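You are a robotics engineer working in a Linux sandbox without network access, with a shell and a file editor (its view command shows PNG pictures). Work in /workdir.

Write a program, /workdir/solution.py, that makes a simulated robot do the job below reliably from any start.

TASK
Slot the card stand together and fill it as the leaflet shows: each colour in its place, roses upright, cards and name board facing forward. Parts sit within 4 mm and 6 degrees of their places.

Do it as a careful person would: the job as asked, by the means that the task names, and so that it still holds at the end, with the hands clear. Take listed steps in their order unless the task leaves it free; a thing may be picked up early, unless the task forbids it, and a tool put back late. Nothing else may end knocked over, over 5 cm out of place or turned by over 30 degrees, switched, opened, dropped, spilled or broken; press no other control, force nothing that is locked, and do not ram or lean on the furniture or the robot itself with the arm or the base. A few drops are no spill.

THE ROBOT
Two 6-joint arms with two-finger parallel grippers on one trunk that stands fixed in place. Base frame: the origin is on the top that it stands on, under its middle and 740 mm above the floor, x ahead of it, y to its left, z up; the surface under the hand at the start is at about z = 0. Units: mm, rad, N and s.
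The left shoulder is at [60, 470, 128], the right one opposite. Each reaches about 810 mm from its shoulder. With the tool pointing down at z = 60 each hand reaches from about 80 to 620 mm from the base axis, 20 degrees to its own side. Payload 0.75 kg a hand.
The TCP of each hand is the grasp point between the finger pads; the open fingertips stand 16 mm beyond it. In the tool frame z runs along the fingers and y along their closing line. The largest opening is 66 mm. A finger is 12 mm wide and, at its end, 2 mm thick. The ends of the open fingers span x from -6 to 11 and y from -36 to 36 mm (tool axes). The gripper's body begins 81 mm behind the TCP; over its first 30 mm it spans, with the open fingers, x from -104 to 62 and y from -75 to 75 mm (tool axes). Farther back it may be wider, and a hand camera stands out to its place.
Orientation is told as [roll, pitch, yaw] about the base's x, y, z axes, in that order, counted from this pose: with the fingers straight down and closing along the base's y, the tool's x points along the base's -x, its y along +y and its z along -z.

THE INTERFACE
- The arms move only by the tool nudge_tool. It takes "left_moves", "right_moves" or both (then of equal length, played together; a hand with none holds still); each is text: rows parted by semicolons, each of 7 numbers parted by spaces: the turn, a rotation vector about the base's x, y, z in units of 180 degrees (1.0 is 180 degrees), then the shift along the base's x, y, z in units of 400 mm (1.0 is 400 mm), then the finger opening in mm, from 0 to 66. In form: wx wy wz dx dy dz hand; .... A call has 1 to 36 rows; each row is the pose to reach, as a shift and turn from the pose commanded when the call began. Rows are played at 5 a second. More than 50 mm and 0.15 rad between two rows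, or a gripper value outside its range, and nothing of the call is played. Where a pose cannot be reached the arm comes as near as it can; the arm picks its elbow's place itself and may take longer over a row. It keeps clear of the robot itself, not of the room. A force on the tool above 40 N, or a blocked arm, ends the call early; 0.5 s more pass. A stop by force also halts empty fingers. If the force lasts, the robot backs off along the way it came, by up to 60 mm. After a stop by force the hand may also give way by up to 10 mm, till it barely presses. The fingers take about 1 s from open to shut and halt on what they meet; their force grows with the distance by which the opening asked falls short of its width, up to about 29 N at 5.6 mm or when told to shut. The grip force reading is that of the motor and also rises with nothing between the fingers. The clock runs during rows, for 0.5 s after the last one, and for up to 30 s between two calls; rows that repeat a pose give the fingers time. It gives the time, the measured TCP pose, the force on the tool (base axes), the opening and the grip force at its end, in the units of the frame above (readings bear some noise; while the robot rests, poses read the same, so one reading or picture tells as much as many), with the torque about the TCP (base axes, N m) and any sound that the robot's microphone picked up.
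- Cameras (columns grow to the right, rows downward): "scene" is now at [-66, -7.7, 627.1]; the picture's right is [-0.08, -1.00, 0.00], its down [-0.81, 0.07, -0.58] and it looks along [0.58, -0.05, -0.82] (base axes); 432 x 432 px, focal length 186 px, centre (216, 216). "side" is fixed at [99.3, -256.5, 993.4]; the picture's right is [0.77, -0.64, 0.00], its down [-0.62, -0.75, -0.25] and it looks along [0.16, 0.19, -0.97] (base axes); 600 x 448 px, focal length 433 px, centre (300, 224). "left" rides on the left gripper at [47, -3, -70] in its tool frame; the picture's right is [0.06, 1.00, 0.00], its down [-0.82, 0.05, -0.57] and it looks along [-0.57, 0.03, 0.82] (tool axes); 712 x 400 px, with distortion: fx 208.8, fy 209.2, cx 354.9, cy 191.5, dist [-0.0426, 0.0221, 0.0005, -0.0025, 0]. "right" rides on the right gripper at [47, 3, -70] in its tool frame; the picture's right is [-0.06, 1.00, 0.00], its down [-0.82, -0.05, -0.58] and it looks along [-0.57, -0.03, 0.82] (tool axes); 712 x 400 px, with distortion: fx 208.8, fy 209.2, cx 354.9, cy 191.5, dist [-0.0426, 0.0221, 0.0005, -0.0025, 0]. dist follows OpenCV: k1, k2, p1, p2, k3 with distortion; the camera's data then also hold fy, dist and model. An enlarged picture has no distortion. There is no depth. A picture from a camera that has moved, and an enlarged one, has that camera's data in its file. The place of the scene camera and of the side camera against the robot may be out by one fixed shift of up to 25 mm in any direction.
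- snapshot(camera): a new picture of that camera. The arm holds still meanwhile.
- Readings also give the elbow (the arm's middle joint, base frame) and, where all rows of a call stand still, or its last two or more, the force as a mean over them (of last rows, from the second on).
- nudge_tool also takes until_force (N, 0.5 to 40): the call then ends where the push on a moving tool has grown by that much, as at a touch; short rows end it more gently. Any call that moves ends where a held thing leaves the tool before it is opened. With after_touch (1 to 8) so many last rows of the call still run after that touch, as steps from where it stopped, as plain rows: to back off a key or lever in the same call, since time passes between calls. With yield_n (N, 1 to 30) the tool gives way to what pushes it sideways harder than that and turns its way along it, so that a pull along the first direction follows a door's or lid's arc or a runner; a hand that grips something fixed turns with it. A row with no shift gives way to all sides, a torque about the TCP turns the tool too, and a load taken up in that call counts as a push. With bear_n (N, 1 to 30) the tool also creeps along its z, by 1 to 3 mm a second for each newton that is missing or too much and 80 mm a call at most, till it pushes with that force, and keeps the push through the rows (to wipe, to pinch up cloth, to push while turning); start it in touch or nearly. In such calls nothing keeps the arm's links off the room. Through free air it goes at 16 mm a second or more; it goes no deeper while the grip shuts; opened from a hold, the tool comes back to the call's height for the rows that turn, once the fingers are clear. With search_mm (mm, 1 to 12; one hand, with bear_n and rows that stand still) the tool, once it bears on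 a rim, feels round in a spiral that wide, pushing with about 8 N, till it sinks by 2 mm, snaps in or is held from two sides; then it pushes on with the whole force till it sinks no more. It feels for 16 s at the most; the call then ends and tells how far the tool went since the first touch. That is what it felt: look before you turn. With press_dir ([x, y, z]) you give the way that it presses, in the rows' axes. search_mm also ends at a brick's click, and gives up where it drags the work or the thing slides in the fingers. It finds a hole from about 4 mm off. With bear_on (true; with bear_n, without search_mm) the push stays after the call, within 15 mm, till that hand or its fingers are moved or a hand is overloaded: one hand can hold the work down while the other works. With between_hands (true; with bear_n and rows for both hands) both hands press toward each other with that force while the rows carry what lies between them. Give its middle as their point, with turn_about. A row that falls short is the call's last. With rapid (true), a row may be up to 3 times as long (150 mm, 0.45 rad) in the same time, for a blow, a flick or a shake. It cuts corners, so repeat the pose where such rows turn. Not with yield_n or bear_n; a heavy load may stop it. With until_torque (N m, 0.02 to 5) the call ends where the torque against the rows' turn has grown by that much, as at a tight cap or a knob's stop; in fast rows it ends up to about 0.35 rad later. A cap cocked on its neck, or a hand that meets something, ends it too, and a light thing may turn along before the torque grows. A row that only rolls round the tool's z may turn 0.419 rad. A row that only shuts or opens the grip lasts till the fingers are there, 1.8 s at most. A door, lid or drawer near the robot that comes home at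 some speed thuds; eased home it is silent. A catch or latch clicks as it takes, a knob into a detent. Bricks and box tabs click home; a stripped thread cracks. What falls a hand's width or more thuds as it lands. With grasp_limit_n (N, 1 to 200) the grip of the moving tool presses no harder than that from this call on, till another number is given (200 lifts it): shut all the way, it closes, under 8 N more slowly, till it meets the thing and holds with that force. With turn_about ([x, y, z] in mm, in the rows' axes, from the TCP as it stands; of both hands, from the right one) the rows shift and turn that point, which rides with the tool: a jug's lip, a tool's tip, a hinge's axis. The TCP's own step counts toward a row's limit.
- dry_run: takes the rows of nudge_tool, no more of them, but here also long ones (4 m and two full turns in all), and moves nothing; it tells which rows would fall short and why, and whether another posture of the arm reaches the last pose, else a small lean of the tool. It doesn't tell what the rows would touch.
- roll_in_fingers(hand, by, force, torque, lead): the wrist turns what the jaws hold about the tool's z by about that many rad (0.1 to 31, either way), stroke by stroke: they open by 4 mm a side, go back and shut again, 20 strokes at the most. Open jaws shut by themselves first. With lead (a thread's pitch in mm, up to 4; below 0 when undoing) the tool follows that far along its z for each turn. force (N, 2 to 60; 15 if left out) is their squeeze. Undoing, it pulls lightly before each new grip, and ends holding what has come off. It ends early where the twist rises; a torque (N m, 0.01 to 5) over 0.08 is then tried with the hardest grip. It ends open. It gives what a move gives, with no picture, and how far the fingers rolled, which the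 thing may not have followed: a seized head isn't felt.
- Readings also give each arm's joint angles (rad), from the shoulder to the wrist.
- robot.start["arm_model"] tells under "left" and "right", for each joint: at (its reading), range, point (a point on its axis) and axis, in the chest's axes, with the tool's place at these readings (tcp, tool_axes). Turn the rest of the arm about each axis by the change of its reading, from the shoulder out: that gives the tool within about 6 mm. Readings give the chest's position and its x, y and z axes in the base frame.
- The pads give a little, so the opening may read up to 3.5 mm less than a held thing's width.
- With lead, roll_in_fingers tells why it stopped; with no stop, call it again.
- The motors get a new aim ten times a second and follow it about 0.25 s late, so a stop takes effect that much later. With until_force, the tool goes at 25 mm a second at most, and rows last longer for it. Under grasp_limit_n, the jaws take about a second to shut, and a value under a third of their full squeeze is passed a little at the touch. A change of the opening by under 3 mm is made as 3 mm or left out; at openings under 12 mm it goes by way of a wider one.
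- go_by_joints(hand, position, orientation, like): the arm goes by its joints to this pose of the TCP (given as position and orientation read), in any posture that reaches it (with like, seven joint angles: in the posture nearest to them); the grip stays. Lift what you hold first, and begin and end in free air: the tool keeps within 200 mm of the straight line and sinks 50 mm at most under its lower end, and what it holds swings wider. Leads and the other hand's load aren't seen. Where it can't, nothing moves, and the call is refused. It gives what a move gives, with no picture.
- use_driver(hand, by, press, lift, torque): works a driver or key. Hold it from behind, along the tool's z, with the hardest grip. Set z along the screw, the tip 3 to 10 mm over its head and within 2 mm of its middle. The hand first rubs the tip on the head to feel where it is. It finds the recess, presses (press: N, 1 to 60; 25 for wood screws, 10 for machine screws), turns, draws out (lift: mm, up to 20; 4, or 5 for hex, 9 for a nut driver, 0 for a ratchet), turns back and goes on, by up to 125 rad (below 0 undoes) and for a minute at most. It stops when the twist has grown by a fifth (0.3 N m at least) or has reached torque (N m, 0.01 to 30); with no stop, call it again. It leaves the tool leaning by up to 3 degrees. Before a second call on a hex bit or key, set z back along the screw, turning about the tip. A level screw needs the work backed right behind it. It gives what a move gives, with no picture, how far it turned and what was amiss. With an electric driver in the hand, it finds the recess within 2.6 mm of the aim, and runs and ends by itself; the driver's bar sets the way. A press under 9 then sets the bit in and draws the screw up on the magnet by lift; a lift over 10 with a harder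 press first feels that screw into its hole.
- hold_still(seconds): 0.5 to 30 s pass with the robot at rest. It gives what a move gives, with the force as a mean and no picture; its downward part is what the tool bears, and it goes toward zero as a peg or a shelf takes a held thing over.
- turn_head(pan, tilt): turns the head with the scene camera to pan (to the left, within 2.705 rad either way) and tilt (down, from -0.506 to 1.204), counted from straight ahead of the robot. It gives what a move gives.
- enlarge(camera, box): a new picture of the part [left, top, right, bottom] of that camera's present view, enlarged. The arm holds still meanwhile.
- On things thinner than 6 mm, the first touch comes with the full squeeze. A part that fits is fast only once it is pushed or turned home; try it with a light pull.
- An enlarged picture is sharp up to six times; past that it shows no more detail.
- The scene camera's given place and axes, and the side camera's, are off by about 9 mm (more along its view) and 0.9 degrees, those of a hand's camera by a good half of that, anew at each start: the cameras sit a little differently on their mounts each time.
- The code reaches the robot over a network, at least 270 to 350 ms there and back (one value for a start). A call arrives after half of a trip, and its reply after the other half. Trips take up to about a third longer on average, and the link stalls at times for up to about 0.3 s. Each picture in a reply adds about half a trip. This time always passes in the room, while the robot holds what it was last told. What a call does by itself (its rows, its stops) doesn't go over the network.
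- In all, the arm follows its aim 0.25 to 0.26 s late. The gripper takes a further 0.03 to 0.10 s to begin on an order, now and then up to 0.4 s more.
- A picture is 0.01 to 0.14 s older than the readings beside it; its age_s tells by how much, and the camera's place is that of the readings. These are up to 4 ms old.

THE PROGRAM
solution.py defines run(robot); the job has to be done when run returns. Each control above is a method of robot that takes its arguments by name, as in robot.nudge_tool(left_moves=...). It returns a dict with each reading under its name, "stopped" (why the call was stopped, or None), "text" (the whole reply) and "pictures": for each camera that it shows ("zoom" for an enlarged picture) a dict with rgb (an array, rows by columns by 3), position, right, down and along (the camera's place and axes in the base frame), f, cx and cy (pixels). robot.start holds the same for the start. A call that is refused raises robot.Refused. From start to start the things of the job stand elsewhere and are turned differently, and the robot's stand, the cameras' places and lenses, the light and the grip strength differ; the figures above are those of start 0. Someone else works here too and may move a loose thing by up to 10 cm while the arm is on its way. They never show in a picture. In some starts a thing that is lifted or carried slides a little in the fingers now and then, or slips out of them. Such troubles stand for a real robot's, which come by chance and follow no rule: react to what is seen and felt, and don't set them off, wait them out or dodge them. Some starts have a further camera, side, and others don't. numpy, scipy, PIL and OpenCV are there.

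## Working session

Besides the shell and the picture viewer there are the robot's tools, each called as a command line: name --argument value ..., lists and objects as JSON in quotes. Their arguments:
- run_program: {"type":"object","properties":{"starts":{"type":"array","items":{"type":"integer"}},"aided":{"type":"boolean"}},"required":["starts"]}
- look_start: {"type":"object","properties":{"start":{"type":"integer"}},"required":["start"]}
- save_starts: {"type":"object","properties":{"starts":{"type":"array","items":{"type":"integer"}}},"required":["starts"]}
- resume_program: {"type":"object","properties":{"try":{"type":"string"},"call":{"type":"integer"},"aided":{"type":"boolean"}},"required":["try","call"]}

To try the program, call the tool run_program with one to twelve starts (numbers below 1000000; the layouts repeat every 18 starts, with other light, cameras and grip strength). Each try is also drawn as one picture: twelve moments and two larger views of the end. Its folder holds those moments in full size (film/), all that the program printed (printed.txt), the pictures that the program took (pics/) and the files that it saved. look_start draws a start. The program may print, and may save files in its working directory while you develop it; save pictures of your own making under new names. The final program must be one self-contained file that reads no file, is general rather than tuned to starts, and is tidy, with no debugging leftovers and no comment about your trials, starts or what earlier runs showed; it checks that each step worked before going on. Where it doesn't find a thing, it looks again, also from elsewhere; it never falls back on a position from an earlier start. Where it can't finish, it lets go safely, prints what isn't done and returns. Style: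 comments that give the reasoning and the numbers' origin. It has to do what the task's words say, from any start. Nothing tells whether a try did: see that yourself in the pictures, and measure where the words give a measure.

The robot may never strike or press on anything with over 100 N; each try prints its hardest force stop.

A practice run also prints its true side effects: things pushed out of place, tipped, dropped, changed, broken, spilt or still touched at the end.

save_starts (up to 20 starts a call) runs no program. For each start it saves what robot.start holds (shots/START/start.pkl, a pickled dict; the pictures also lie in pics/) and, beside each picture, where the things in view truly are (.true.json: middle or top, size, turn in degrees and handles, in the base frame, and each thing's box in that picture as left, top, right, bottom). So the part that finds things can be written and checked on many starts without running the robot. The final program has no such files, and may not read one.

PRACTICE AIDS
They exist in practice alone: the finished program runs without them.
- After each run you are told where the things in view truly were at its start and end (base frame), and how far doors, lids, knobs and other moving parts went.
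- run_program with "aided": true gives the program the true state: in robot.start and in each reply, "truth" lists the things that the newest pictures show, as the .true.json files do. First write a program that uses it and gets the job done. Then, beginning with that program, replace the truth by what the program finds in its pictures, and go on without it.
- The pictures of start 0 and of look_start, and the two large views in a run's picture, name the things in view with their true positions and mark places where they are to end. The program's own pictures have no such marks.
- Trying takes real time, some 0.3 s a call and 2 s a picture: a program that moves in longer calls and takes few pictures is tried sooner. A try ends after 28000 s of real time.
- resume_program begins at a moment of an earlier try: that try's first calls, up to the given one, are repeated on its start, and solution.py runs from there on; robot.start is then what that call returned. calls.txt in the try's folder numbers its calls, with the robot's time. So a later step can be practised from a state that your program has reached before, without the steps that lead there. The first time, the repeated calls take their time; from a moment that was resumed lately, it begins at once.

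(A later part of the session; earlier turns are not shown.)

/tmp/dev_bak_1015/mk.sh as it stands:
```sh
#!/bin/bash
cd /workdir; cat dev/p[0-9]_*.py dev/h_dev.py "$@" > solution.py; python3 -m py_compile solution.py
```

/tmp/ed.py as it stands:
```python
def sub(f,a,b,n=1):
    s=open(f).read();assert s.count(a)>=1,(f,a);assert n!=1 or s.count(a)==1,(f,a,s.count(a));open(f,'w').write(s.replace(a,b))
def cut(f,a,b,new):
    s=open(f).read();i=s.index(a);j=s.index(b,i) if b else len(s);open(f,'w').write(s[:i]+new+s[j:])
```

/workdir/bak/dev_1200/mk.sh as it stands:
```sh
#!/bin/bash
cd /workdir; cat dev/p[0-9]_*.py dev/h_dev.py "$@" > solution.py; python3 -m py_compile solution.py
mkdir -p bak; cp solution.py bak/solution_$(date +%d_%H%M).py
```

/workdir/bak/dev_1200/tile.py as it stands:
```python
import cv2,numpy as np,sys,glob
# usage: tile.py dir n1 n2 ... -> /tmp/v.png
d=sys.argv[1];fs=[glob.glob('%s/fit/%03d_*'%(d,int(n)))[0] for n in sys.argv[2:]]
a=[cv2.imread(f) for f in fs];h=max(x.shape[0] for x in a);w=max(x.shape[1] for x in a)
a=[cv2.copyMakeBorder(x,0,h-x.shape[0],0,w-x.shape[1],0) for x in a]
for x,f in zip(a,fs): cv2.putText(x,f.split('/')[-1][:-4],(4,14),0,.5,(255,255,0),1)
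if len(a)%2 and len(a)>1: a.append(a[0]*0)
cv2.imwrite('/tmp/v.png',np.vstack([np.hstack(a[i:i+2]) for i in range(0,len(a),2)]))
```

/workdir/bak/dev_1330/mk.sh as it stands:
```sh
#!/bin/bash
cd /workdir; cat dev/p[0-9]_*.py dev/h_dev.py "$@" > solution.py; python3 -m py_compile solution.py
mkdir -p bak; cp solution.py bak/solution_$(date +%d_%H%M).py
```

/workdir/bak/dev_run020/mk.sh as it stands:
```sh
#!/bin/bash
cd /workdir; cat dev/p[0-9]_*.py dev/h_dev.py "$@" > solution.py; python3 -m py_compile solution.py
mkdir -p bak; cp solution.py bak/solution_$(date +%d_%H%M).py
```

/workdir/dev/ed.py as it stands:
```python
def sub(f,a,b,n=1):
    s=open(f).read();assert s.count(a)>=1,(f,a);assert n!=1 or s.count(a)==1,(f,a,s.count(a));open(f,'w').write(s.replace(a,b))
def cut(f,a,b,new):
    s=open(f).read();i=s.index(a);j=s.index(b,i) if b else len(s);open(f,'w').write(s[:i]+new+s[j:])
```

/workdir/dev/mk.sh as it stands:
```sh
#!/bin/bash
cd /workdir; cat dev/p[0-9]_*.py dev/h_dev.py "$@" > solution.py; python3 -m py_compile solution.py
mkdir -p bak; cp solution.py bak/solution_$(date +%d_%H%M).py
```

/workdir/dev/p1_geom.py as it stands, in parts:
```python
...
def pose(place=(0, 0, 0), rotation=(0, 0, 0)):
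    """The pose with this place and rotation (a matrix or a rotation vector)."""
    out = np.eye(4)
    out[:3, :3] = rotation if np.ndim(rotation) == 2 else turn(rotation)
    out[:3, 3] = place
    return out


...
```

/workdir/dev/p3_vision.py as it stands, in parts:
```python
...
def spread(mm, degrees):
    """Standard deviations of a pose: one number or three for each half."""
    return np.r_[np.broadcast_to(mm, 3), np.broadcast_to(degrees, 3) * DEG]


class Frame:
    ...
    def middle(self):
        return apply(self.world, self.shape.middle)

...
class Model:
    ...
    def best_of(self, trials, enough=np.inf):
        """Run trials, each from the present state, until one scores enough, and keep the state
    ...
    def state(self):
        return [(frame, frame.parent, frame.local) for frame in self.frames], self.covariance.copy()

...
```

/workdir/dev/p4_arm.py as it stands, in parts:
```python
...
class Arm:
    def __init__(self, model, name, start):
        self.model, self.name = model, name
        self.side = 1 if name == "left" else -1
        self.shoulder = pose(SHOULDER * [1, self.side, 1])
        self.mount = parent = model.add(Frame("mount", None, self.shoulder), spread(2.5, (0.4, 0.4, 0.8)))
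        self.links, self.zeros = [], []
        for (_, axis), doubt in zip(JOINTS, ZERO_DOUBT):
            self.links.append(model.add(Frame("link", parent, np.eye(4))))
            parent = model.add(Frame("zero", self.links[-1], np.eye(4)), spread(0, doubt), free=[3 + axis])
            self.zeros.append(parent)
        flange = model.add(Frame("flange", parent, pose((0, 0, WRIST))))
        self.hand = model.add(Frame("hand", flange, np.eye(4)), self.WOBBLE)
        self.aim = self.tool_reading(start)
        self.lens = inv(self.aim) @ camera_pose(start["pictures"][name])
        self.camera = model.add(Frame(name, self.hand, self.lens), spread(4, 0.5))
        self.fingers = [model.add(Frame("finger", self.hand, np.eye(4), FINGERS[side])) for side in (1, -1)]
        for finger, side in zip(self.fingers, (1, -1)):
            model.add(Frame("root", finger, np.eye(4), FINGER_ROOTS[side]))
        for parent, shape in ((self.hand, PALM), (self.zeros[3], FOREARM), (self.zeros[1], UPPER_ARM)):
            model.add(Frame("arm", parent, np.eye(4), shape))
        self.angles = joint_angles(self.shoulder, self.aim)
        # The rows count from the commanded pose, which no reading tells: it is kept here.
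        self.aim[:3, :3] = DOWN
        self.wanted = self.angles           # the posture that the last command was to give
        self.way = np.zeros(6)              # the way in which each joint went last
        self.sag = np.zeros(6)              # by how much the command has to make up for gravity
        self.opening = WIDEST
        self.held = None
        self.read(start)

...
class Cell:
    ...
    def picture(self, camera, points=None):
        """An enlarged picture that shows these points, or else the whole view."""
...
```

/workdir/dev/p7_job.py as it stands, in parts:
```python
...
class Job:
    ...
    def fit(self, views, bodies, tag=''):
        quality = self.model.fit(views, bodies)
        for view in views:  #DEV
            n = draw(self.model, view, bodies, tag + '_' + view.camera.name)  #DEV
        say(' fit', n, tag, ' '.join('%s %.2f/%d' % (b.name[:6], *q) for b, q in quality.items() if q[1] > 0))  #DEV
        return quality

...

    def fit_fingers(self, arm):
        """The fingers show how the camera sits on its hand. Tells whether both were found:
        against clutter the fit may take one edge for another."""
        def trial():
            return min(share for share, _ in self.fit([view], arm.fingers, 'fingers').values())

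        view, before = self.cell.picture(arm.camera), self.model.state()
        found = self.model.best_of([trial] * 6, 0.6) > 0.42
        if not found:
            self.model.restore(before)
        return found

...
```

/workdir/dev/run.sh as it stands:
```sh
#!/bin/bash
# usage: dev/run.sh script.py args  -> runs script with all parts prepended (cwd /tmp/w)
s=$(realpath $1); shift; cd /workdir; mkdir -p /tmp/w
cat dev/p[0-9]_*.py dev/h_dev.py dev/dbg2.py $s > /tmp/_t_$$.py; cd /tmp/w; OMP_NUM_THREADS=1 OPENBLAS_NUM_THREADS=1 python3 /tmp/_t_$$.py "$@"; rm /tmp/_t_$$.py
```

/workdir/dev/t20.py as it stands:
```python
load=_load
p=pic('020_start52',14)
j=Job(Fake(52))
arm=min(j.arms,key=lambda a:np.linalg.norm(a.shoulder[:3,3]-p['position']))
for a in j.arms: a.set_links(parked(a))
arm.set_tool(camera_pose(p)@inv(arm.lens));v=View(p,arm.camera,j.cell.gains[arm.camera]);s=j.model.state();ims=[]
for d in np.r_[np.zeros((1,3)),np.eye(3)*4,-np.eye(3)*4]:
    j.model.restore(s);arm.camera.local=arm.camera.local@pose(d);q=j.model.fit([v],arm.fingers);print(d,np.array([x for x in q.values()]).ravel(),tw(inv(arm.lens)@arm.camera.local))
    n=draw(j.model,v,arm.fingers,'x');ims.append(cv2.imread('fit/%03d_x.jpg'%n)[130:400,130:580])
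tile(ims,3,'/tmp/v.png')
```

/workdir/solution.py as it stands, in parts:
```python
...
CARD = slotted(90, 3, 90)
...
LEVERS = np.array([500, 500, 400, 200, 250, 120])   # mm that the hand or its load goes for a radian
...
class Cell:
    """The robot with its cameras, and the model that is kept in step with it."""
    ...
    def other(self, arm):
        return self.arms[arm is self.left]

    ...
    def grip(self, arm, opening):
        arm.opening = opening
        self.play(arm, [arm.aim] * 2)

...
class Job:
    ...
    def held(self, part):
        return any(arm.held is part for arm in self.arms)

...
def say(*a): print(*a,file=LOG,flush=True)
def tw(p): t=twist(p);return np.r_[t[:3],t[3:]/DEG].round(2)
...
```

View /tmp/v.png

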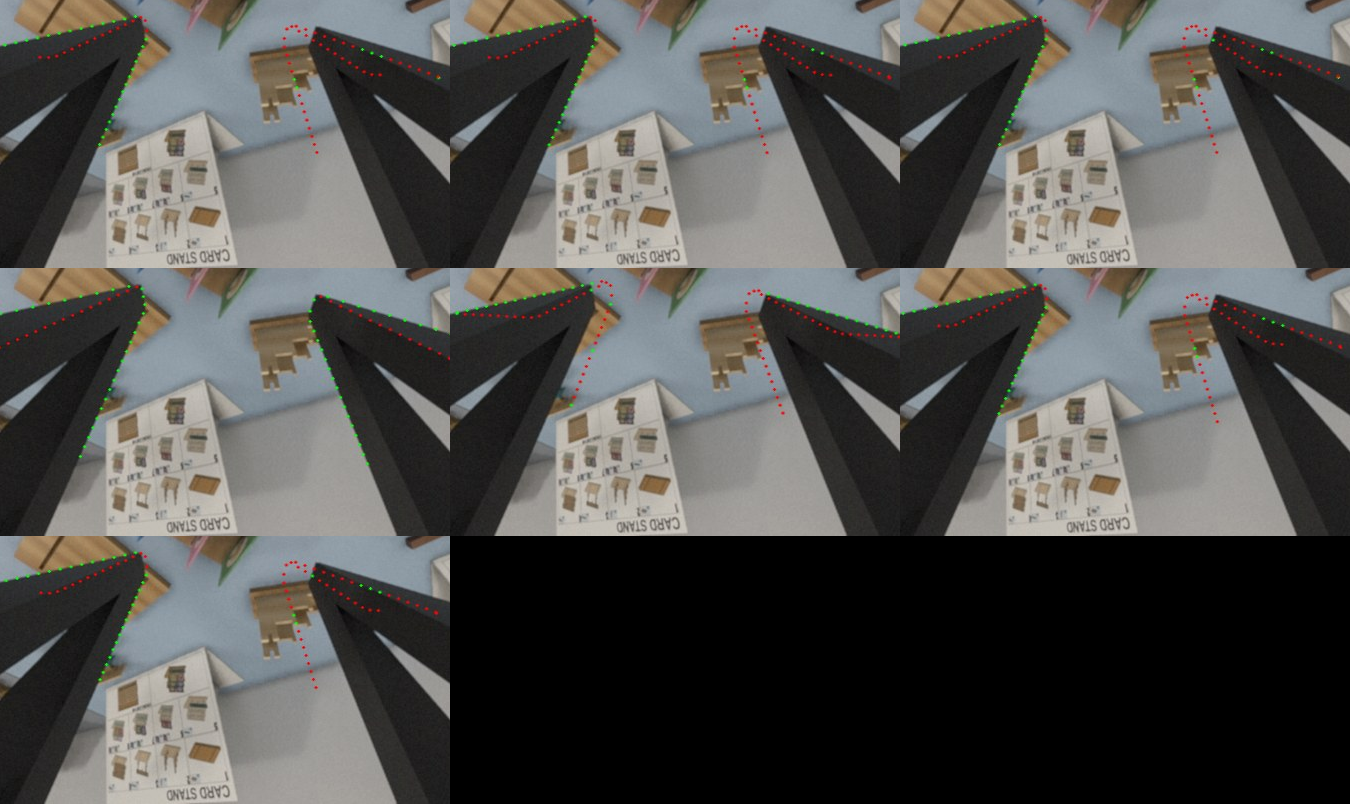

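```bash
cd /workdir/runs; cat > /tmp/s4.py <<'E'
import re,glob,numpy as np
np.set_printoptions(suppress=True,precision=2,linewidth=200)
R={}
for f in sorted(glob.glob('0[12][0-9]_*/log.txt')):
    for l in open(f):
        if re.match(r'(left|right) \[',l):
            a=[np.array(x.split(),float) for x in re.findall(r'\[([^\]]*)\]',l)]
            if len(a)==3 and all(len(x)==6 for x in a): R[f.split('/')[0][4:],l[:4]]=np.concatenate(a)
A=np.array(list(R.values()));print(len(A));print('mean',A.mean(0));print('std ',A.std(0));print('max ',abs(A).max(0))
E
python3 /tmp/s4.py
```

```text
64
mean [ 0.02  0.08 -0.07 -0.11 -0.12 -0.41  0.04 -0.38  0.05 -0.04  0.01  0.01  0.28  0.22 -0.14  0.15  0.02 -0.03]
std  [0.56 0.24 0.33 2.22 1.35 2.54 0.7  1.3  1.22 0.21 0.34 0.14 3.39 2.61 5.71 0.28 0.38 0.31]
max  [ 1.86  0.57  0.98  6.33  3.51  8.05  2.77  4.06  5.61  1.1   1.34  0.46  9.58  7.15 14.65  0.83  0.92  0.91]
```

```bash
cd /workdir/dev; cat > /tmp/e4.py <<'E'
from ed import *
sub('p4_arm.py','self.lens), spread(4, 0.5))','self.lens), spread((4, 4, 7), 0.5))')
f='p7_job.py'
cut(f,'    def fit_fingers(','        if not found:','''    def fit_fingers(self, arm):
        """The fingers show how the camera sits on its hand. Tells whether both were found. They are so
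        close that they may be far off in the picture, so the fit starts from several places."""
        def trial(shift):
            arm.camera.local = arm.camera.local @ pose(shift)
            return min(share for share, _ in self.fit([view], arm.fingers, 'fingers').values())

        view, before = self.cell.picture(arm.camera), self.model.state()
        shifts = [(x, 0, z) for x in (0, -6, 6) for z in (0, -9, 9)]
        found = self.model.best_of((functools.partial(trial, shift) for shift in shifts), 0.55) > 0.42
''')
E
python3 /tmp/e4.py; ./run.sh t20.py; grep -h "fit .* fingers" ../runs/0{18,19,20}_*/log.txt | awk '{split($5,a,"/");split($7,b,"/");m=a[1]<b[1]?a[1]:b[1];printf "%.2f\n",int(m*20)/20}' | sort | uniq -c | tr '\n' ' '; grep -n "fingers" ../runs/020_start52/log.txt | head -7
```

```text
[0. 0. 0.] [ 0.73 12.25  0.67 12.25] [-2.62 -2.73 15.77  0.55 -0.09  0.09]
[4. 0. 0.] [ 0.73 12.25  0.67 12.25] [-2.56 -2.73 15.76  0.55 -0.12  0.09]
[0. 4. 0.] [ 0.73 12.25  0.67 12.25] [-2.62 -2.71 15.76  0.57 -0.09  0.09]
[0. 0. 4.] [ 0.73 12.25  0.67 12.25] [-2.62 -2.73 15.77  0.55 -0.08  0.09]
[-4. -0. -0.] [ 0.73 12.25  0.67 12.25] [-2.67 -2.73 15.78  0.55 -0.05  0.1 ]
[-0. -4. -0.] [ 0.73 12.25  0.67 12.25] [-2.62 -2.74 15.78  0.54 -0.09  0.09]
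[-0. -0. -4.] [ 0.73 12.25  0.67 12.25] [-2.61 -2.73 15.77  0.56 -0.09  0.09]
      2 0.05       1 0.10       2 0.45       5 0.50      15 0.55      40 0.60      64 0.65      51 0.70 51: fit 1 fingers finger 0.11/12 finger 0.52/12
58: fit 4 fingers finger 0.06/12 finger 0.44/12
67: fit 7 fingers finger 0.08/11 finger 0.45/11
74: fit 10 fingers finger 0.69/12 finger 0.68/12
81: fit 13 fingers finger 0.69/12 finger 0.68/12
88: fit 16 fingers finger 0.60/11 finger 0.68/12
```

```bash
cd /workdir/dev; cat > x_drop.py <<'E'

# ---- dev: deliberate drops, to practise the recovery
DROPS={};RNG=None;KINDS=['panel','back rail','ledge','name board'];PER=2
_travel=Cell.travel
def travel(self,arm,path):
    global RNG
    if RNG is None:
        RNG=np.random.default_rng(int(abs(self.robot.start['left_position'][0]*10)+abs(self.robot.start['right_position'][1]*100)))
        for k in RNG.permutation(KINDS)[:PER]: DROPS[str(k)]=RNG.uniform(.25,1)
        say('DROPS',DROPS)
    name=arm.held and ('card' if arm.held.shape is CARD else arm.held.name)
    if name not in DROPS or self.other(arm).held: return _travel(self,arm,path)
    share=DROPS.pop(name);path=np.array(path);ln=np.r_[0,np.linalg.norm(np.diff(path,axis=0)*LEVERS,axis=1).cumsum()];at=share*ln[-1]
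    _travel(self,arm,[*path[ln<at],np.array([np.interp(at,ln,c) for c in path.T])])
    say('DROP',name,tw(arm.held.world));print('DROP',name,arm.held.middle.round())
    self.grip(arm,min(arm.width+10,66));self.grip(arm,0);self.grip(arm,0)
Cell.travel=travel
_enl=Cell.picture
_seek=Job.seek
def seek(self,part,seat):
    try: _seek(self,part,seat)
    finally:
        r=self.cell.robot.enlarge(camera='scene',box=[0,0,432,432]);key={'panel':'stepped side panel','ledge':'card ledge'}.get(part.name,'greeting card' if part.shape is CARD else part.name)
        ts=[t for t in r.get('truth') or [] if t['name']==key]
        say('SEEK',part.name,'fallen',part.fallen,part.middle,'TRUTH',[{k:v for k,v in t.items() if k not in('name','box')} for t in sorted(ts,key=lambda t:np.linalg.norm(t['centre']-part.middle))[:1]])
Job.seek=seek
_fill=Job.fill
def fill(self,seat):
    if RNG is not None and not DROPS and not self.cell.holder and not any(p.fallen for p in self.kit.things) and not self.setbacks: raise SystemError('enough')
    _fill(self,seat)
Job.fill=fill
E
./mk.sh dev/x_drop.py; python3 -m pyflakes ../solution.py 2>/dev/null | head
```

```text
(no output)
```

run_program --starts '[0,1,2,3,4,6,9,11]' --aided true

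```text
start 0: the program ran to its end; ended at 925 s after 487 calls; force stops 0; side effects: none; picture: runs/022_start0/film.png
truly, at the start (base frame, mm): card stand base middle [277.0, -34.0, 10.0], turned -33.0 degrees; stepped side panel middle [539.0, 177.0, 64.0], turned 160.0 degrees; stepped side panel middle [580.0, 161.0, 64.0], turned 160.0 degrees; card ledge middle [160.0, -278.0, 15.0], turned -145.0 degrees; card ledge middle [299.0, -355.0, 15.0], turned -81.0 degrees; card ledge middle [376.0, -329.0, 15.0], turned -97.0 degrees; name board middle [440.0, -278.0, 21.0], turned -89.0 degrees; back rail middle [482.0, -278.0, 25.0], turned -89.0 degrees; greeting card middle [294.0, 184.0, 50.0], turned -93.0 degrees; greeting card middle [359.0, 289.0, 50.0], turned -93.0 degrees; greeting card middle [229.0, 187.0, 50.0], turned -93.0 degrees; greeting card middle [349.0, 181.0, 50.0], turned -93.0 degrees; greeting card middle [234.0, 295.0, 50.0], turned -93.0 degrees; greeting card middle [299.0, 292.0, 50.0], turned -93.0 degrees; wide slotted block middle [294.0, 238.0, 10.0], turned -93.0 degrees; short slotted block middle [559.0, 169.0, 8.0], turned -110.0 degrees
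truly, at the end (base frame, mm): card stand base middle [276.0, -35.0, 10.0], turned -33.0 degrees; stepped side panel middle [335.0, -73.0, 65.0], turned 147.0 degrees; stepped side panel middle [217.0, 3.0, 65.0], turned 147.0 degrees; card ledge middle [277.0, -33.0, 68.0], turned -33.0 degrees; card ledge middle [259.0, -61.0, 98.0], turned -33.0 degrees; card ledge middle [295.0, -5.0, 38.0], turned -33.0 degrees; name board middle [308.0, 14.0, 36.0], turned 147.0 degrees; back rail middle [246.0, -82.0, 114.0], turned 147.0 degrees; greeting card middle [294.0, 184.0, 50.0], turned -93.0 degrees; greeting card middle [359.0, 289.0, 50.0], turned -93.0 degrees; greeting card middle [229.0, 187.0, 50.0], turned -93.0 degrees; greeting card middle [349.0, 181.0, 50.0], turned -93.0 degrees; greeting card middle [234.0, 295.0, 50.0], turned -93.0 degrees; greeting card middle [299.0, 292.0, 50.0], turned -93.0 degrees; short slotted block middle [555.0, 170.0, 8.0], turned -110.0 degrees; wide slotted block middle [294.0, 238.0, 10.0], turned -93.0 degrees
DROP ledge [ 387. -120.  131.]
Setback: the held part has left the fingers
Setback: the ledge is not where it was
DROP name board [360. -11. 118.]
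Setback: the held part has left the fingers
CRASH SystemError('enough')

start 1: the program ran to its end; ended at 826 s after 436 calls; force stops 0; side effects: none; picture: runs/022_start1/film.png
truly, at the start (base frame, mm): card stand base middle [369.0, -80.0, 10.0], turned -178.0 degrees; stepped side panel middle [508.0, 138.0, 64.0], turned -157.0 degrees; stepped side panel middle [548.0, 155.0, 64.0], turned -157.0 degrees; card ledge middle [198.0, -284.0, 15.0], turned -86.0 degrees; card ledge middle [291.0, -292.0, 15.0], turned -93.0 degrees; card ledge middle [359.0, -298.0, 15.0], turned -100.0 degrees; name board middle [425.0, -325.0, 21.0], turned -89.0 degrees; back rail middle [467.0, -324.0, 25.0], turned -89.0 degrees; greeting card middle [296.0, 128.0, 50.0], turned -81.0 degrees; greeting card middle [339.0, 244.0, 50.0], turned -81.0 degrees; greeting card middle [232.0, 119.0, 50.0], turned -81.0 degrees; greeting card middle [351.0, 137.0, 50.0], turned -81.0 degrees; greeting card middle [216.0, 225.0, 50.0], turned -81.0 degrees; greeting card middle [280.0, 235.0, 50.0], turned -81.0 degrees; wide slotted block middle [286.0, 181.0, 10.0], turned -81.0 degrees; short slotted block middle [528.0, 147.0, 8.0], turned -67.0 degrees
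truly, at the end (base frame, mm): card stand base middle [369.0, -79.0, 10.0], turned -178.0 degrees; stepped side panel middle [299.0, -82.0, 65.0], turned -178.0 degrees; stepped side panel middle [439.0, -77.0, 65.0], turned -178.0 degrees; card ledge middle [368.0, -77.0, 68.0], turned 2.0 degrees; card ledge middle [370.0, -109.0, 98.0], turned 2.0 degrees; card ledge middle [367.0, -44.0, 38.0], turned -178.0 degrees; name board middle [466.0, -188.0, 13.0], turned 45.0 degrees; back rail middle [371.0, -134.0, 114.0], turned -178.0 degrees; greeting card middle [296.0, 128.0, 50.0], turned -81.0 degrees; greeting card middle [339.0, 244.0, 50.0], turned -81.0 degrees; greeting card middle [232.0, 119.0, 50.0], turned -81.0 degrees; greeting card middle [351.0, 137.0, 50.0], turned -81.0 degrees; greeting card middle [216.0, 225.0, 50.0], turned -81.0 degrees; greeting card middle [280.0, 235.0, 50.0], turned -81.0 degrees; long locking wedge middle [294.0, 435.0, 11.0], turned -90.0 degrees; letterpress chase middle [319.0, 600.0, 10.0], turned -90.0 degrees
DROP ledge [403. -87. 171.]
Setback: the held part has left the fingers
DROP name board [ 427. -174.  157.]
Setback: the held part has left the fingers
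Setback: the fingers cannot get at the name board
Setback: the fingers cannot get at the name board
Setback: the fingers cannot get at the name board
Setback: the fingers cannot get at the name board
Setback: the fingers cannot get at the name board
Not done: name board, purple card, red card, blue card, green card, pink card, yellow card
DONE

start 2: the program ran to its end; ended at 852 s after 389 calls; force stops 0; side effects: none; picture: runs/022_start2/film.png
truly, at the start (base frame, mm): card stand base middle [284.0, -82.0, 10.0], turned 7.0 degrees; stepped side panel middle [351.0, 136.0, 64.0], turned 179.0 degrees; stepped side panel middle [395.0, 135.0, 64.0], turned 179.0 degrees; card ledge middle [443.0, -75.0, 15.0], turned -95.0 degrees; card ledge middle [290.0, -314.0, 15.0], turned 110.0 degrees; card ledge middle [24.0, -200.0, 15.0], turned -33.0 degrees; name board middle [392.0, -366.0, 21.0], turned -73.0 degrees; back rail middle [432.0, -354.0, 25.0], turned -73.0 degrees; greeting card middle [231.0, 141.0, 50.0], turned -84.0 degrees; greeting card middle [280.0, 255.0, 50.0], turned -84.0 degrees; greeting card middle [167.0, 135.0, 50.0], turned -84.0 degrees; greeting card middle [286.0, 147.0, 50.0], turned -84.0 degrees; greeting card middle [156.0, 242.0, 50.0], turned -84.0 degrees; greeting card middle [221.0, 249.0, 50.0], turned -84.0 degrees; short slotted block middle [373.0, 136.0, 8.0], turned -91.0 degrees; wide slotted block middle [223.0, 195.0, 10.0], turned -84.0 degrees
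truly, at the end (base frame, mm): card stand base middle [284.0, -82.0, 10.0], turned 7.0 degrees; stepped side panel middle [214.0, -91.0, 65.0], turned -173.0 degrees; stepped side panel middle [353.0, -74.0, 65.0], turned -173.0 degrees; card ledge middle [443.0, -75.0, 15.0], turned -95.0 degrees; card ledge middle [290.0, -314.0, 15.0], turned 110.0 degrees; card ledge middle [279.0, -47.0, 38.0], turned -173.0 degrees; name board middle [386.0, -368.0, 21.0], turned -74.0 degrees; back rail middle [290.0, -137.0, 114.0], turned -173.0 degrees; greeting card middle [231.0, 142.0, 50.0], turned -84.0 degrees; greeting card middle [280.0, 255.0, 50.0], turned -84.0 degrees; greeting card middle [166.0, 136.0, 50.0], turned -84.0 degrees; greeting card middle [286.0, 147.0, 50.0], turned -84.0 degrees; greeting card middle [156.0, 243.0, 50.0], turned -84.0 degrees; greeting card middle [220.0, 250.0, 50.0], turned -84.0 degrees; short slotted block middle [370.0, 137.0, 8.0], turned -91.0 degrees; wide slotted block middle [223.0, 196.0, 10.0], turned -84.0 degrees
DROP back rail [ 413. -304.  128.]
Setback: the held part has left the fingers
Setback: the back rail is not where it was
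DROP ledge [207. -90. 176.]
Setback: the held part has left the fingers
CRASH SystemError('enough')

start 3: the program ran to its end; ended at 1092 s after 540 calls; force stops 0; side effects: none; picture: runs/022_start3/film.png
truly, at the start (base frame, mm): card stand base middle [193.0, -29.0, 10.0], turned -1.0 degrees; stepped side panel middle [566.0, 188.0, 64.0], turned -157.0 degrees; stepped side panel middle [606.0, 205.0, 64.0], turned -157.0 degrees; card ledge middle [184.0, -285.0, 15.0], turned -128.0 degrees; card ledge middle [305.0, -261.0, 15.0], turned 80.0 degrees; card ledge middle [375.0, -250.0, 15.0], turned -91.0 degrees; name board middle [425.0, -248.0, 21.0], turned -97.0 degrees; back rail middle [467.0, -253.0, 25.0], turned -97.0 degrees; greeting card middle [295.0, 156.0, 50.0], turned -91.0 degrees; greeting card middle [357.0, 263.0, 50.0], turned -91.0 degrees; greeting card middle [231.0, 157.0, 50.0], turned -91.0 degrees; greeting card middle [351.0, 156.0, 50.0], turned -91.0 degrees; greeting card middle [232.0, 265.0, 50.0], turned -91.0 degrees; greeting card middle [297.0, 264.0, 50.0], turned -91.0 degrees; low slotted block middle [446.0, -251.0, 7.0], turned -97.0 degrees; wide slotted block middle [294.0, 210.0, 10.0], turned -91.0 degrees
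truly, at the end (base frame, mm): card stand base middle [193.0, -29.0, 10.0], turned -1.0 degrees; stepped side panel middle [263.0, -31.0, 65.0], turned 178.0 degrees; stepped side panel middle [123.0, -27.0, 65.0], turned 178.0 degrees; card ledge middle [194.0, 7.0, 38.0], turned 178.0 degrees; card ledge middle [193.0, -26.0, 68.0], turned 178.0 degrees; card ledge middle [192.0, -59.0, 98.0], turned 178.0 degrees; name board middle [194.0, 30.0, 36.0], turned 178.0 degrees; back rail middle [191.0, -84.0, 114.0], turned 178.0 degrees; greeting card middle [295.0, 156.0, 50.0], turned -91.0 degrees; greeting card middle [357.0, 263.0, 50.0], turned -91.0 degrees; greeting card middle [231.0, 157.0, 50.0], turned -91.0 degrees; greeting card middle [351.0, 156.0, 50.0], turned -91.0 degrees; greeting card middle [232.0, 265.0, 50.0], turned -91.0 degrees; greeting card middle [297.0, 264.0, 50.0], turned -91.0 degrees; wide slotted block middle [294.0, 210.0, 10.0], turned -91.0 degrees; low slotted block middle [443.0, -250.0, 7.0], turned -98.0 degrees
DROP back rail [218. -90. 164.]
Setback: the held part has left the fingers
Setback: the back rail is not to be found
Setback: the back rail is not to be found
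Setback: the ledge is not where it was
DROP name board [192.  27.  82.]
Setback: the held part has left the fingers
CRASH SystemError('enough')

start 4: the program ran to its end; ended at 604 s after 278 calls; force stops 0; side effects: none; picture: runs/022_start4/film.png
truly, at the start (base frame, mm): card stand base middle [255.0, 3.0, 10.0], turned 105.0 degrees; stepped side panel middle [465.0, 245.0, 64.0], turned 142.0 degrees; stepped side panel middle [499.0, 218.0, 64.0], turned 142.0 degrees; card ledge middle [106.0, -225.0, 15.0], turned 88.0 degrees; card ledge middle [269.0, -274.0, 15.0], turned -76.0 degrees; card ledge middle [365.0, -307.0, 15.0], turned -89.0 degrees; name board middle [419.0, -267.0, 21.0], turned -86.0 degrees; back rail middle [461.0, -265.0, 25.0], turned -86.0 degrees; greeting card middle [280.0, 237.0, 50.0], turned -104.0 degrees; greeting card middle [365.0, 327.0, 50.0], turned -104.0 degrees; greeting card middle [217.0, 253.0, 50.0], turned -104.0 degrees; greeting card middle [333.0, 223.0, 50.0], turned -104.0 degrees; greeting card middle [244.0, 358.0, 50.0], turned -104.0 degrees; greeting card middle [307.0, 342.0, 50.0], turned -104.0 degrees; wide slotted block middle [291.0, 290.0, 10.0], turned -104.0 degrees; low slotted block middle [440.0, -266.0, 7.0], turned -86.0 degrees
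truly, at the end (base frame, mm): card stand base middle [255.0, 3.0, 10.0], turned 105.0 degrees; stepped side panel middle [273.0, -64.0, 65.0], turned -75.0 degrees; stepped side panel middle [236.0, 71.0, 65.0], turned -75.0 degrees; card ledge middle [106.0, -225.0, 15.0], turned 88.0 degrees; card ledge middle [269.0, -274.0, 15.0], turned -76.0 degrees; card ledge middle [365.0, -307.0, 15.0], turned -89.0 degrees; name board middle [416.0, -267.0, 21.0], turned -87.0 degrees; back rail middle [371.0, -12.0, 3.0], turned -75.0 degrees; greeting card middle [280.0, 237.0, 50.0], turned -104.0 degrees; greeting card middle [365.0, 327.0, 50.0], turned -104.0 degrees; greeting card middle [217.0, 253.0, 50.0], turned -104.0 degrees; greeting card middle [333.0, 223.0, 50.0], turned -104.0 degrees; greeting card middle [244.0, 358.0, 50.0], turned -104.0 degrees; greeting card middle [307.0, 342.0, 50.0], turned -104.0 degrees; long locking wedge middle [294.0, 535.0, 11.0], turned -90.0 degrees; short locking wedge middle [294.0, 450.0, 11.0], turned -90.0 degrees
DROP panel [255.  68. 104.]
Setback: the held part has left the fingers
DROP back rail [353. -18. 153.]
Setback: the held part has left the fingers
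Setback: the fingers cannot get at the back rail
Setback: the fingers cannot get at the back rail
Setback: the fingers cannot get at the back rail
Setback: the fingers cannot get at the back rail
Setback: the fingers cannot get at the back rail
Not done: back rail, front ledge, middle ledge, back ledge, name board, purple card, red card, blue card, green card, pink card, yellow card
DONE

start 6: the program ran to its end; ended at 1012 s after 535 calls; force stops 0; side effects: none; picture: runs/022_start6/film.png
truly, at the start (base frame, mm): card stand base middle [205.0, -41.0, 10.0], turned -11.0 degrees; stepped side panel middle [507.0, 269.0, 64.0], turned 148.0 degrees; stepped side panel middle [545.0, 246.0, 64.0], turned 148.0 degrees; card ledge middle [161.0, -272.0, 15.0], turned 27.0 degrees; card ledge middle [289.0, -330.0, 15.0], turned 91.0 degrees; card ledge middle [357.0, -310.0, 15.0], turned -82.0 degrees; name board middle [430.0, -295.0, 21.0], turned -85.0 degrees; back rail middle [472.0, -291.0, 25.0], turned -85.0 degrees; greeting card middle [314.0, 235.0, 50.0], turned -60.0 degrees; greeting card middle [313.0, 359.0, 50.0], turned -60.0 degrees; greeting card middle [258.0, 203.0, 50.0], turned -60.0 degrees; greeting card middle [362.0, 262.0, 50.0], turned -60.0 degrees; greeting card middle [204.0, 297.0, 50.0], turned -60.0 degrees; greeting card middle [260.0, 329.0, 50.0], turned -60.0 degrees; wide slotted block middle [285.0, 281.0, 10.0], turned -60.0 degrees; short slotted block middle [526.0, 258.0, 8.0], turned -122.0 degrees
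truly, at the end (base frame, mm): card stand base middle [205.0, -41.0, 10.0], turned -11.0 degrees; stepped side panel middle [274.0, -54.0, 65.0], turned -11.0 degrees; stepped side panel middle [136.0, -28.0, 65.0], turned -11.0 degrees; card ledge middle [204.0, -43.0, 68.0], turned -11.0 degrees; card ledge middle [210.0, -11.0, 98.0], turned -11.0 degrees; card ledge middle [198.0, -75.0, 38.0], turned 169.0 degrees; name board middle [194.0, -98.0, 36.0], turned -11.0 degrees; back rail middle [215.0, 13.0, 114.0], turned -11.0 degrees; greeting card middle [314.0, 235.0, 50.0], turned -60.0 degrees; greeting card middle [313.0, 359.0, 50.0], turned -60.0 degrees; greeting card middle [258.0, 203.0, 50.0], turned -60.0 degrees; greeting card middle [362.0, 262.0, 50.0], turned -60.0 degrees; greeting card middle [204.0, 297.0, 50.0], turned -60.0 degrees; greeting card middle [260.0, 329.0, 50.0], turned -60.0 degrees; wide slotted block middle [285.0, 281.0, 10.0], turned -60.0 degrees; low slotted block middle [449.0, -294.0, 7.0], turned -86.0 degrees
DROP back rail [296. -28. 163.]
Setback: the held part has left the fingers
Setback: the ledge is not where it was
DROP name board [ 359. -198.  107.]
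Setback: the held part has left the fingers
CRASH SystemError('enough')

start 9: the program ran to its end; ended at 621 s after 317 calls; force stops 0; side effects: none; picture: runs/022_start9/film.png
truly, at the start (base frame, mm): card stand base middle [274.0, -32.0, 10.0], turned 175.0 degrees; stepped side panel middle [525.0, 195.0, 64.0], turned -166.0 degrees; stepped side panel middle [568.0, 206.0, 64.0], turned -166.0 degrees; card ledge middle [127.0, -243.0, 15.0], turned 90.0 degrees; card ledge middle [298.0, -276.0, 15.0], turned -84.0 degrees; card ledge middle [387.0, -264.0, 15.0], turned -84.0 degrees; name board middle [448.0, -272.0, 21.0], turned -83.0 degrees; back rail middle [490.0, -266.0, 25.0], turned -83.0 degrees; greeting card middle [246.0, 208.0, 50.0], turned -63.0 degrees; greeting card middle [252.0, 332.0, 50.0], turned -63.0 degrees; greeting card middle [188.0, 179.0, 50.0], turned -63.0 degrees; greeting card middle [296.0, 233.0, 50.0], turned -63.0 degrees; greeting card middle [140.0, 276.0, 50.0], turned -63.0 degrees; greeting card middle [198.0, 305.0, 50.0], turned -63.0 degrees; wide slotted block middle [220.0, 255.0, 10.0], turned -63.0 degrees; short slotted block middle [547.0, 201.0, 8.0], turned -76.0 degrees
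truly, at the end (base frame, mm): card stand base middle [274.0, -32.0, 10.0], turned 175.0 degrees; stepped side panel middle [344.0, -38.0, 65.0], turned 175.0 degrees; stepped side panel middle [204.0, -25.0, 65.0], turned 175.0 degrees; card ledge middle [127.0, -243.0, 15.0], turned 90.0 degrees; card ledge middle [298.0, -279.0, 15.0], turned -82.0 degrees; card ledge middle [289.0, -138.0, 13.0], turned -8.0 degrees; name board middle [447.0, -272.0, 21.0], turned -83.0 degrees; back rail middle [269.0, -87.0, 114.0], turned 175.0 degrees; greeting card middle [246.0, 208.0, 50.0], turned -63.0 degrees; greeting card middle [252.0, 332.0, 50.0], turned -63.0 degrees; greeting card middle [188.0, 179.0, 50.0], turned -63.0 degrees; greeting card middle [296.0, 233.0, 50.0], turned -63.0 degrees; greeting card middle [140.0, 276.0, 50.0], turned -63.0 degrees; greeting card middle [198.0, 305.0, 50.0], turned -63.0 degrees; long locking wedge middle [294.0, 535.0, 11.0], turned -90.0 degrees; short locking wedge middle [294.0, 450.0, 11.0], turned -90.0 degrees
Setback: stopped in row 6 (left hand): the held thing left the tool; the commanded pose is now the measured one
DROP ledge [ 356. -138.  198.]
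Setback: the held part has left the fingers
Setback: the fingers cannot get at the ledge
Setback: the fingers cannot get at the ledge
Setback: the fingers cannot get at the ledge
Setback: the fingers cannot get at the ledge
Setback: the fingers cannot get at the ledge
Not done: front ledge, middle ledge, back ledge, name board, purple card, red card, blue card, green card, pink card, yellow card
DONE

start 11: the program ran to its end; ended at 619 s after 318 calls; force stops 0; side effects: none; picture: runs/022_start11/film.png
truly, at the start (base frame, mm): card stand base middle [236.0, -2.0, 10.0], turned -155.0 degrees; stepped side panel middle [385.0, 268.0, 64.0], turned -179.0 degrees; stepped side panel middle [429.0, 269.0, 64.0], turned -179.0 degrees; card ledge middle [135.0, -276.0, 15.0], turned -87.0 degrees; card ledge middle [192.0, -244.0, 15.0], turned -94.0 degrees; card ledge middle [280.0, -298.0, 15.0], turned -84.0 degrees; name board middle [380.0, -292.0, 21.0], turned -101.0 degrees; back rail middle [421.0, -300.0, 25.0], turned -101.0 degrees; greeting card middle [268.0, 216.0, 50.0], turned -78.0 degrees; greeting card middle [305.0, 334.0, 50.0], turned -78.0 degrees; greeting card middle [205.0, 203.0, 50.0], turned -78.0 degrees; greeting card middle [322.0, 228.0, 50.0], turned -78.0 degrees; greeting card middle [183.0, 309.0, 50.0], turned -78.0 degrees; greeting card middle [246.0, 322.0, 50.0], turned -78.0 degrees; wide slotted block middle [255.0, 269.0, 10.0], turned -78.0 degrees; short slotted block middle [407.0, 269.0, 8.0], turned -89.0 degrees
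truly, at the end (base frame, mm): card stand base middle [236.0, -2.0, 10.0], turned -155.0 degrees; stepped side panel middle [173.0, -32.0, 65.0], turned -155.0 degrees; stepped side panel middle [300.0, 27.0, 65.0], turned -155.0 degrees; card ledge middle [135.0, -276.0, 15.0], turned -87.0 degrees; card ledge middle [192.0, -244.0, 15.0], turned -94.0 degrees; card ledge middle [280.0, -298.0, 15.0], turned -84.0 degrees; name board middle [377.0, -293.0, 21.0], turned -100.0 degrees; back rail middle [260.0, -52.0, 114.0], turned 25.0 degrees; greeting card middle [268.0, 216.0, 50.0], turned -78.0 degrees; greeting card middle [305.0, 334.0, 50.0], turned -78.0 degrees; greeting card middle [205.0, 203.0, 50.0], turned -78.0 degrees; greeting card middle [322.0, 228.0, 50.0], turned -78.0 degrees; greeting card middle [183.0, 309.0, 50.0], turned -78.0 degrees; greeting card middle [246.0, 322.0, 50.0], turned -78.0 degrees; wide slotted block middle [255.0, 269.0, 10.0], turned -78.0 degrees; short slotted block middle [405.0, 269.0, 8.0], turned -89.0 degrees
DROP panel [329.  51. 140.]
Setback: the held part has left the fingers
DROP back rail [ 398. -228.  104.]
Setback: the held part has left the fingers
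CRASH SystemError('enough')
```

```bash
cd /workdir/runs; for s in 0 1 2 3 4 6 9 11; do echo "== $s"; grep -h "^DROP \|^LOST\|^SEEK\|^FOUND\|=====\|^SHOWN\|SETBACK" 022_start$s/log.txt | awk '/^DROP |SETBACK/{p=6} p>0{print;p--} ' | uniq | grep -v "^LOST\|cannot get\|left the fingers" | cut -c1-210 | awk '!s[$0]++' | head -14; done
```

```text
== 0
DROP ledge [ 387.09 -119.72  115.59   -0.79   -3.99  121.05]
FOUND ledge [ 386.13 -117.04   68.44] [ 0.58  0.8  -0.17 -0.8   0.52 -0.3  -0.15  0.3   0.94]
SEEK ledge fallen True [ 386.13 -117.04   68.44] TRUTH [{'centre': [381.0, -119.0, 68.0], 'size': [208.0, 26.0, 30.0], 'yaw': -54.0, 'tilt': 20, 'foot_top_z': [34.0, 102.0]}]
SETBACK Failed('the ledge is not where it was')
SEEK ledge fallen False [ 268.01 -282.41   14.98] TRUTH [{'centre': [264.0, -284.0, 15.0], 'size': [208.0, 26.0, 30.0], 'yaw': -81.0, 'tilt': 0, 'foot_top_z': [0.0, 30.0]}]
===== back ledge r 1.5 0/21/0 97.711151136
===== name board r 1.4 0/24/0 101.775344394
DROP name board [360.32 -10.67 102.51   0.52  -3.82 131.49]
FOUND name board [346.16   7.75  39.77] [-0.55 -0.34 -0.76  0.79 -0.51 -0.34 -0.28 -0.79  0.55]
SEEK name board fallen True [346.16   7.75  39.77] TRUTH [{'centre': [341.0, 5.0, 40.0], 'size': [208.0, 6.0, 32.0], 'yaw': 125.0, 'tilt': 57, 'foot_top_z': [-1.0, 80.0]}]
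===== rescue name board left 32.0 [20.67  2.51 16.  ] [0.26 0.97 0.  ]
== 1
DROP ledge [404.8  -85.08 156.5   -8.54 -12.33 166.49]
FOUND ledge [396.38 -79.13  87.6 ] [-0.81 -0.21 -0.54  0.2  -0.98  0.08 -0.55 -0.04  0.84]
SEEK ledge fallen True [396.38 -79.13  87.6 ] TRUTH [{'centre': [397.0, -77.0, 88.0], 'size': [208.0, 26.0, 30.0], 'yaw': -13.0, 'tilt': 33, 'foot_top_z': [18.0, 157.0]}]
===== rescue ledge right 26.0 [ 0.  0. 21.] [ 0.  0. -1.]
DROP name board [ 428.98 -172.22  141.42    3.26   -7.75   48.4 ]
FOUND name board [ 463.1  -191.85   13.11] [ 0.71  0.47  0.53  0.7  -0.47 -0.53  0.    0.75 -0.66]
SEEK name board fallen True [ 463.1  -191.85   13.11] TRUTH [{'centre': [466.0, -188.0, 13.0], 'size': [208.0, 6.0, 32.0], 'yaw': 45.0, 'tilt': 132, 'foot_top_z': [0.0, 26.0]}]
== 2
DROP back rail [ 412.88 -304.19  107.92    0.      0.18  -95.73]
FOUND back rail [ 425.84 -305.83   15.94] [-0.13  0.33  0.93  0.99  0.1   0.1  -0.06  0.94 -0.34]
SEEK back rail fallen True [ 425.84 -305.83   15.94] TRUTH [{'centre': [427.0, -301.0, 16.0], 'size': [208.0, 6.0, 40.0], 'yaw': -82.0, 'tilt': 110, 'foot_top_z': [0.0, 31.0]}]
===== rescue back rail right 40.0 [-0.  -2.6 20. ] [-0. -1.  0.]
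SETBACK Failed('the back rail is not where it was')
FOUND back rail [ 462.04 -322.84    3.21] [-0.19  0.    0.98  0.98  0.    0.19 -0.    1.   -0.  ]
SEEK back rail fallen True [ 462.04 -322.84    3.21] TRUTH [{'centre': [464.0, -320.0, 3.0], 'size': [208.0, 6.0, 40.0], 'yaw': -79.0, 'tilt': 90, 'foot_top_z': [0.0, 6.0]}]
===== rescue back rail right 40.0 [45.  -2.6 20. ] [-0. -1.  0.]
SHOWN 0.8159608362985186 [-0.52 -0.78  0.34 -0.49  0.6   0.63 -0.7   0.16 -0.7 ]
DROP ledge [ 206.93  -90.44  160.72   -0.99    0.11 -179.49]
FOUND ledge [169.16  51.44  12.84] [-0.97  0.    0.23 -0.23 -0.   -0.97 -0.   -1.    0.  ]
SEEK ledge fallen True [169.16  51.44  12.84] TRUTH [{'centre': [167.0, 52.0, 13.0], 'size': [208.0, 26.0, 30.0], 'yaw': 14.0, 'tilt': 90, 'foot_top_z': [0.0, 26.0]}]
===== rescue ledge left 30.0 [19.33  2.51 15.  ] [-0.26  0.97  0.  ]
== 3
DROP back rail [ 218.22  -90.52  144.14    0.04   -0.34 -172.72]
SETBACK Failed('the back rail is not to be found')
FOUND back rail [214.83 -87.61 104.14] [-0.73  0.   -0.69 -0.04 -1.    0.04 -0.69  0.06  0.72]
SEEK back rail fallen True [214.83 -87.61 104.14] TRUTH [{'centre': [220.0, -87.0, 104.0], 'size': [208.0, 6.0, 40.0], 'yaw': -177.0, 'tilt': 44, 'foot_top_z': [18.0, 190.0]}]
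===== rescue back rail right 6.0 [ 0.  0. 26.] [ 0.34  0.   -0.94]
SETBACK Failed('the ledge is not where it was')
SEEK ledge fallen False [ 184.2  -235.17   14.89] TRUTH [{'centre': [189.0, -234.0, 15.0], 'size': [208.0, 26.0, 30.0], 'yaw': -133.0, 'tilt': 0, 'foot_top_z': [0.0, 30.0]}]
===== front ledge r 0.0 0/21/0 163.018777554
===== middle ledge r 0.0 0/21/0 167.160945127
===== back ledge r 2.5 0/21/0 172.049948063
DROP name board [191.38  26.7   65.82   0.74   0.82 176.92]
FOUND name board [190.54  27.97  48.25] [-1.   -0.05 -0.08  0.05 -1.    0.05 -0.08  0.05  1.  ]
SEEK name board fallen True [190.54  27.97  48.25] TRUTH [{'centre': [196.0, 29.0, 48.0], 'size': [208.0, 6.0, 32.0], 'yaw': 177.0, 'tilt': 5, 'foot_top_z': [24.0, 73.0]}]
===== rescue name board left 6.0 [ 0.  0. 24.] [ 0.  0. -1.]
== 4
DROP panel [254.55  66.42  45.04  -1.98  -0.31 -60.16]
FOUND panel [212.13 113.72  24.04] [ 0.01  0.86 -0.51 -0.01  0.51  0.86  1.   -0.01  0.02]
SEEK panel fallen True [212.13 113.72  24.04] TRUTH [{'centre': [212.0, 115.0, 23.0], 'size': [6.0, 140.0, 118.0], 'yaw': -59.0, 'tilt': 89, 'foot_top_z': [19.0, 26.0]}]
===== rescue panel left 54 [-2.6 -4.  27. ] [-1.  0.  0.]
DROP back rail [353.09 -18.   133.19  -0.37   0.02 -76.72]
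FOUND back rail [371.66 -12.01   3.45] [ 0.27  0.   -0.96 -0.96  0.   -0.27  0.    1.    0.01]
SEEK back rail fallen True [371.66 -12.01   3.45] TRUTH [{'centre': [371.0, -12.0, 3.0], 'size': [208.0, 6.0, 40.0], 'yaw': -75.0, 'tilt': 90, 'foot_top_z': [0.0, 6.0]}]
== 6
DROP back rail [296.67 -28.56 143.28  -0.39  -1.08 -26.57]
FOUND back rail [340.14 -42.04  71.03] [-0.8   0.12  0.59  0.24 -0.83  0.5   0.55  0.54  0.64]
SEEK back rail fallen True [340.14 -42.04  71.03] TRUTH [{'centre': [337.0, -40.0, 71.0], 'size': [208.0, 6.0, 40.0], 'yaw': -16.0, 'tilt': 50, 'foot_top_z': [-1.0, 142.0]}]
===== rescue back rail left 6.0 [ 0.  0. 26.] [ 0.  0. -1.]
SETBACK Failed('the ledge is not where it was')
SEEK ledge fallen False [  94.44 -269.51   15.09] TRUTH [{'centre': [93.0, -268.0, 15.0], 'size': [208.0, 26.0, 30.0], 'yaw': 28.0, 'tilt': 0, 'foot_top_z': [0.0, 30.0]}]
===== middle ledge r 0.0 0/21/0 91.8359516
===== back ledge r 1.2 0/21/0 95.768883976
===== name board r 1.1 0/24/0 101.333276347
DROP name board [ 358.78 -198.02   91.1    -0.56    0.4   -54.71]
FOUND name board [ 373.66 -187.18   19.49] [ 0.55 -0.03  0.84 -0.84  0.01  0.55 -0.03 -1.   -0.02]
SEEK name board fallen True [ 373.66 -187.18   19.49] TRUTH [{'centre': [371.0, -184.0, 19.0], 'size': [208.0, 6.0, 32.0], 'yaw': -56.0, 'tilt': 91, 'foot_top_z': [13.0, 25.0]}]
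===== rescue name board right 32.0 [ 1.3   2.25 16.  ] [0.5  0.87 0.  ]
== 9
SETBACK Stopped('stopped in row 6 (left hand): the held thing left the tool; the commanded pose is now the measured one')
SEEK panel fallen False [570.36 212.64  64.6 ] TRUTH [{'centre': [567.0, 207.0, 64.0], 'size': [6.0, 140.0, 118.0], 'yaw': -165.0, 'tilt': 0, 'foot_top_z': [5.0, 123.0]}]
===== right panel l 0.7 20/62/-10 55.857403724
===== back rail r 0.0 0/26/0 66.36334922
DROP ledge [ 356.13 -137.21  182.64   -0.45   -2.17  131.59]
FOUND ledge [ 297.3  -135.12   13.04] [ 0.99 -0.   -0.13 -0.13 -0.   -0.99  0.    1.   -0.  ]
SEEK ledge fallen True [ 297.3  -135.12   13.04] TRUTH [{'centre': [289.0, -138.0, 13.0], 'size': [208.0, 26.0, 30.0], 'yaw': -8.0, 'tilt': 90, 'foot_top_z': [0.0, 26.0]}]
== 11
DROP panel [ 336.24   50.01   81.08    9.6    -1.97 -167.36]
FOUND panel [294.84  49.45  23.01] [-0.01  0.33 -0.94  0.01 -0.94 -0.33 -1.   -0.01  0.01]
SEEK panel fallen True [294.84  49.45  23.01] TRUTH [{'centre': [298.0, 51.0, 22.0], 'size': [6.0, 140.0, 118.0], 'yaw': -79.0, 'tilt': 90, 'foot_top_z': [19.0, 25.0]}]
===== rescue panel left 54 [ 2.6 -4.  27. ] [1. 0. 0.]
DROP back rail [ 397.82 -227.63   84.04   -0.21   -0.37 -115.17]
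FOUND back rail [ 411.68 -227.08   14.12] [-0.15 -0.02  0.99 -0.98 -0.1  -0.15  0.1  -0.99 -0.01]
SEEK back rail fallen True [ 411.68 -227.08   14.12] TRUTH [{'centre': [416.0, -222.0, 14.0], 'size': [208.0, 6.0, 40.0], 'yaw': -98.0, 'tilt': 90, 'foot_top_z': [0.0, 27.0]}]
===== rescue back rail right 40.0 [-45.    2.6  20. ] [0. 1. 0.]
```

```bash
cd /workdir/runs; for s in 1 4 9; do ls 022_start$s/fit | grep seek | tail -1;  ls 022_start$s/fit | grep stock | tail -3 | tr '\n' ' '; ls 022_start$s/state | tail -3 | tr '\n' ' '; echo; done; cat ../dev/tile.py; python3 - <<'E'
import glob,cv2,numpy as np
ims=[]
for s in (1,4,9):
    fs=sorted(glob.glob('022_start%d/fit/*stock*'%s))[-3:]
    ims.append(np.hstack([cv2.resize(i,(i.shape[1]*330//i.shape[0],330)) for i in map(cv2.imread,fs)]))
w=max(i.shape[1] for i in ims);cv2.imwrite('/tmp/v.png',np.vstack([np.pad(i,((0,0),(0,w-i.shape[1]),(0,0))) for i in ims]))
E
```

```text
241_seek_right.jpg
215_stock_scene.jpg 216_stock_left.jpg 217_stock_right.jpg 402_6.pkl 412_6.pkl 422_6.pkl 
132_seek_right.jpg
106_stock_scene.jpg 107_stock_left.jpg 108_stock_right.jpg 244_2.pkl 254_2.pkl 264_2.pkl 
145_seek_right.jpg
119_stock_scene.jpg 120_stock_left.jpg 121_stock_right.jpg 283_3.pkl 293_3.pkl 303_3.pkl 
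import cv2,numpy as np,sys,glob
# usage: tile.py run:n1,n2 run:n3 ... -> /tmp/v.png (3 columns)
a=[]
for arg in sys.argv[1:]:
    d,ns=arg.split(':')
    for n in ns.split(','):
        f=glob.glob('/workdir/runs/%s/fit/%03d_*'%(d,int(n)))[0];x=cv2.imread(f);s=min(560/x.shape[1],330/x.shape[0]);x=cv2.resize(x,None,fx=s,fy=s,interpolation=cv2.INTER_AREA)
        x=cv2.copyMakeBorder(x,0,330-x.shape[0],0,560-x.shape[1],0);cv2.putText(x,f.split('/')[-1][:-4],(4,14),0,.5,(255,255,0),1);a.append(x)
while len(a)>3 and len(a)%3: a.append(a[0]*0)
cv2.imwrite('/tmp/v.png',np.vstack([np.hstack(a[i:i+3]) for i in range(0,len(a),3)]))
```

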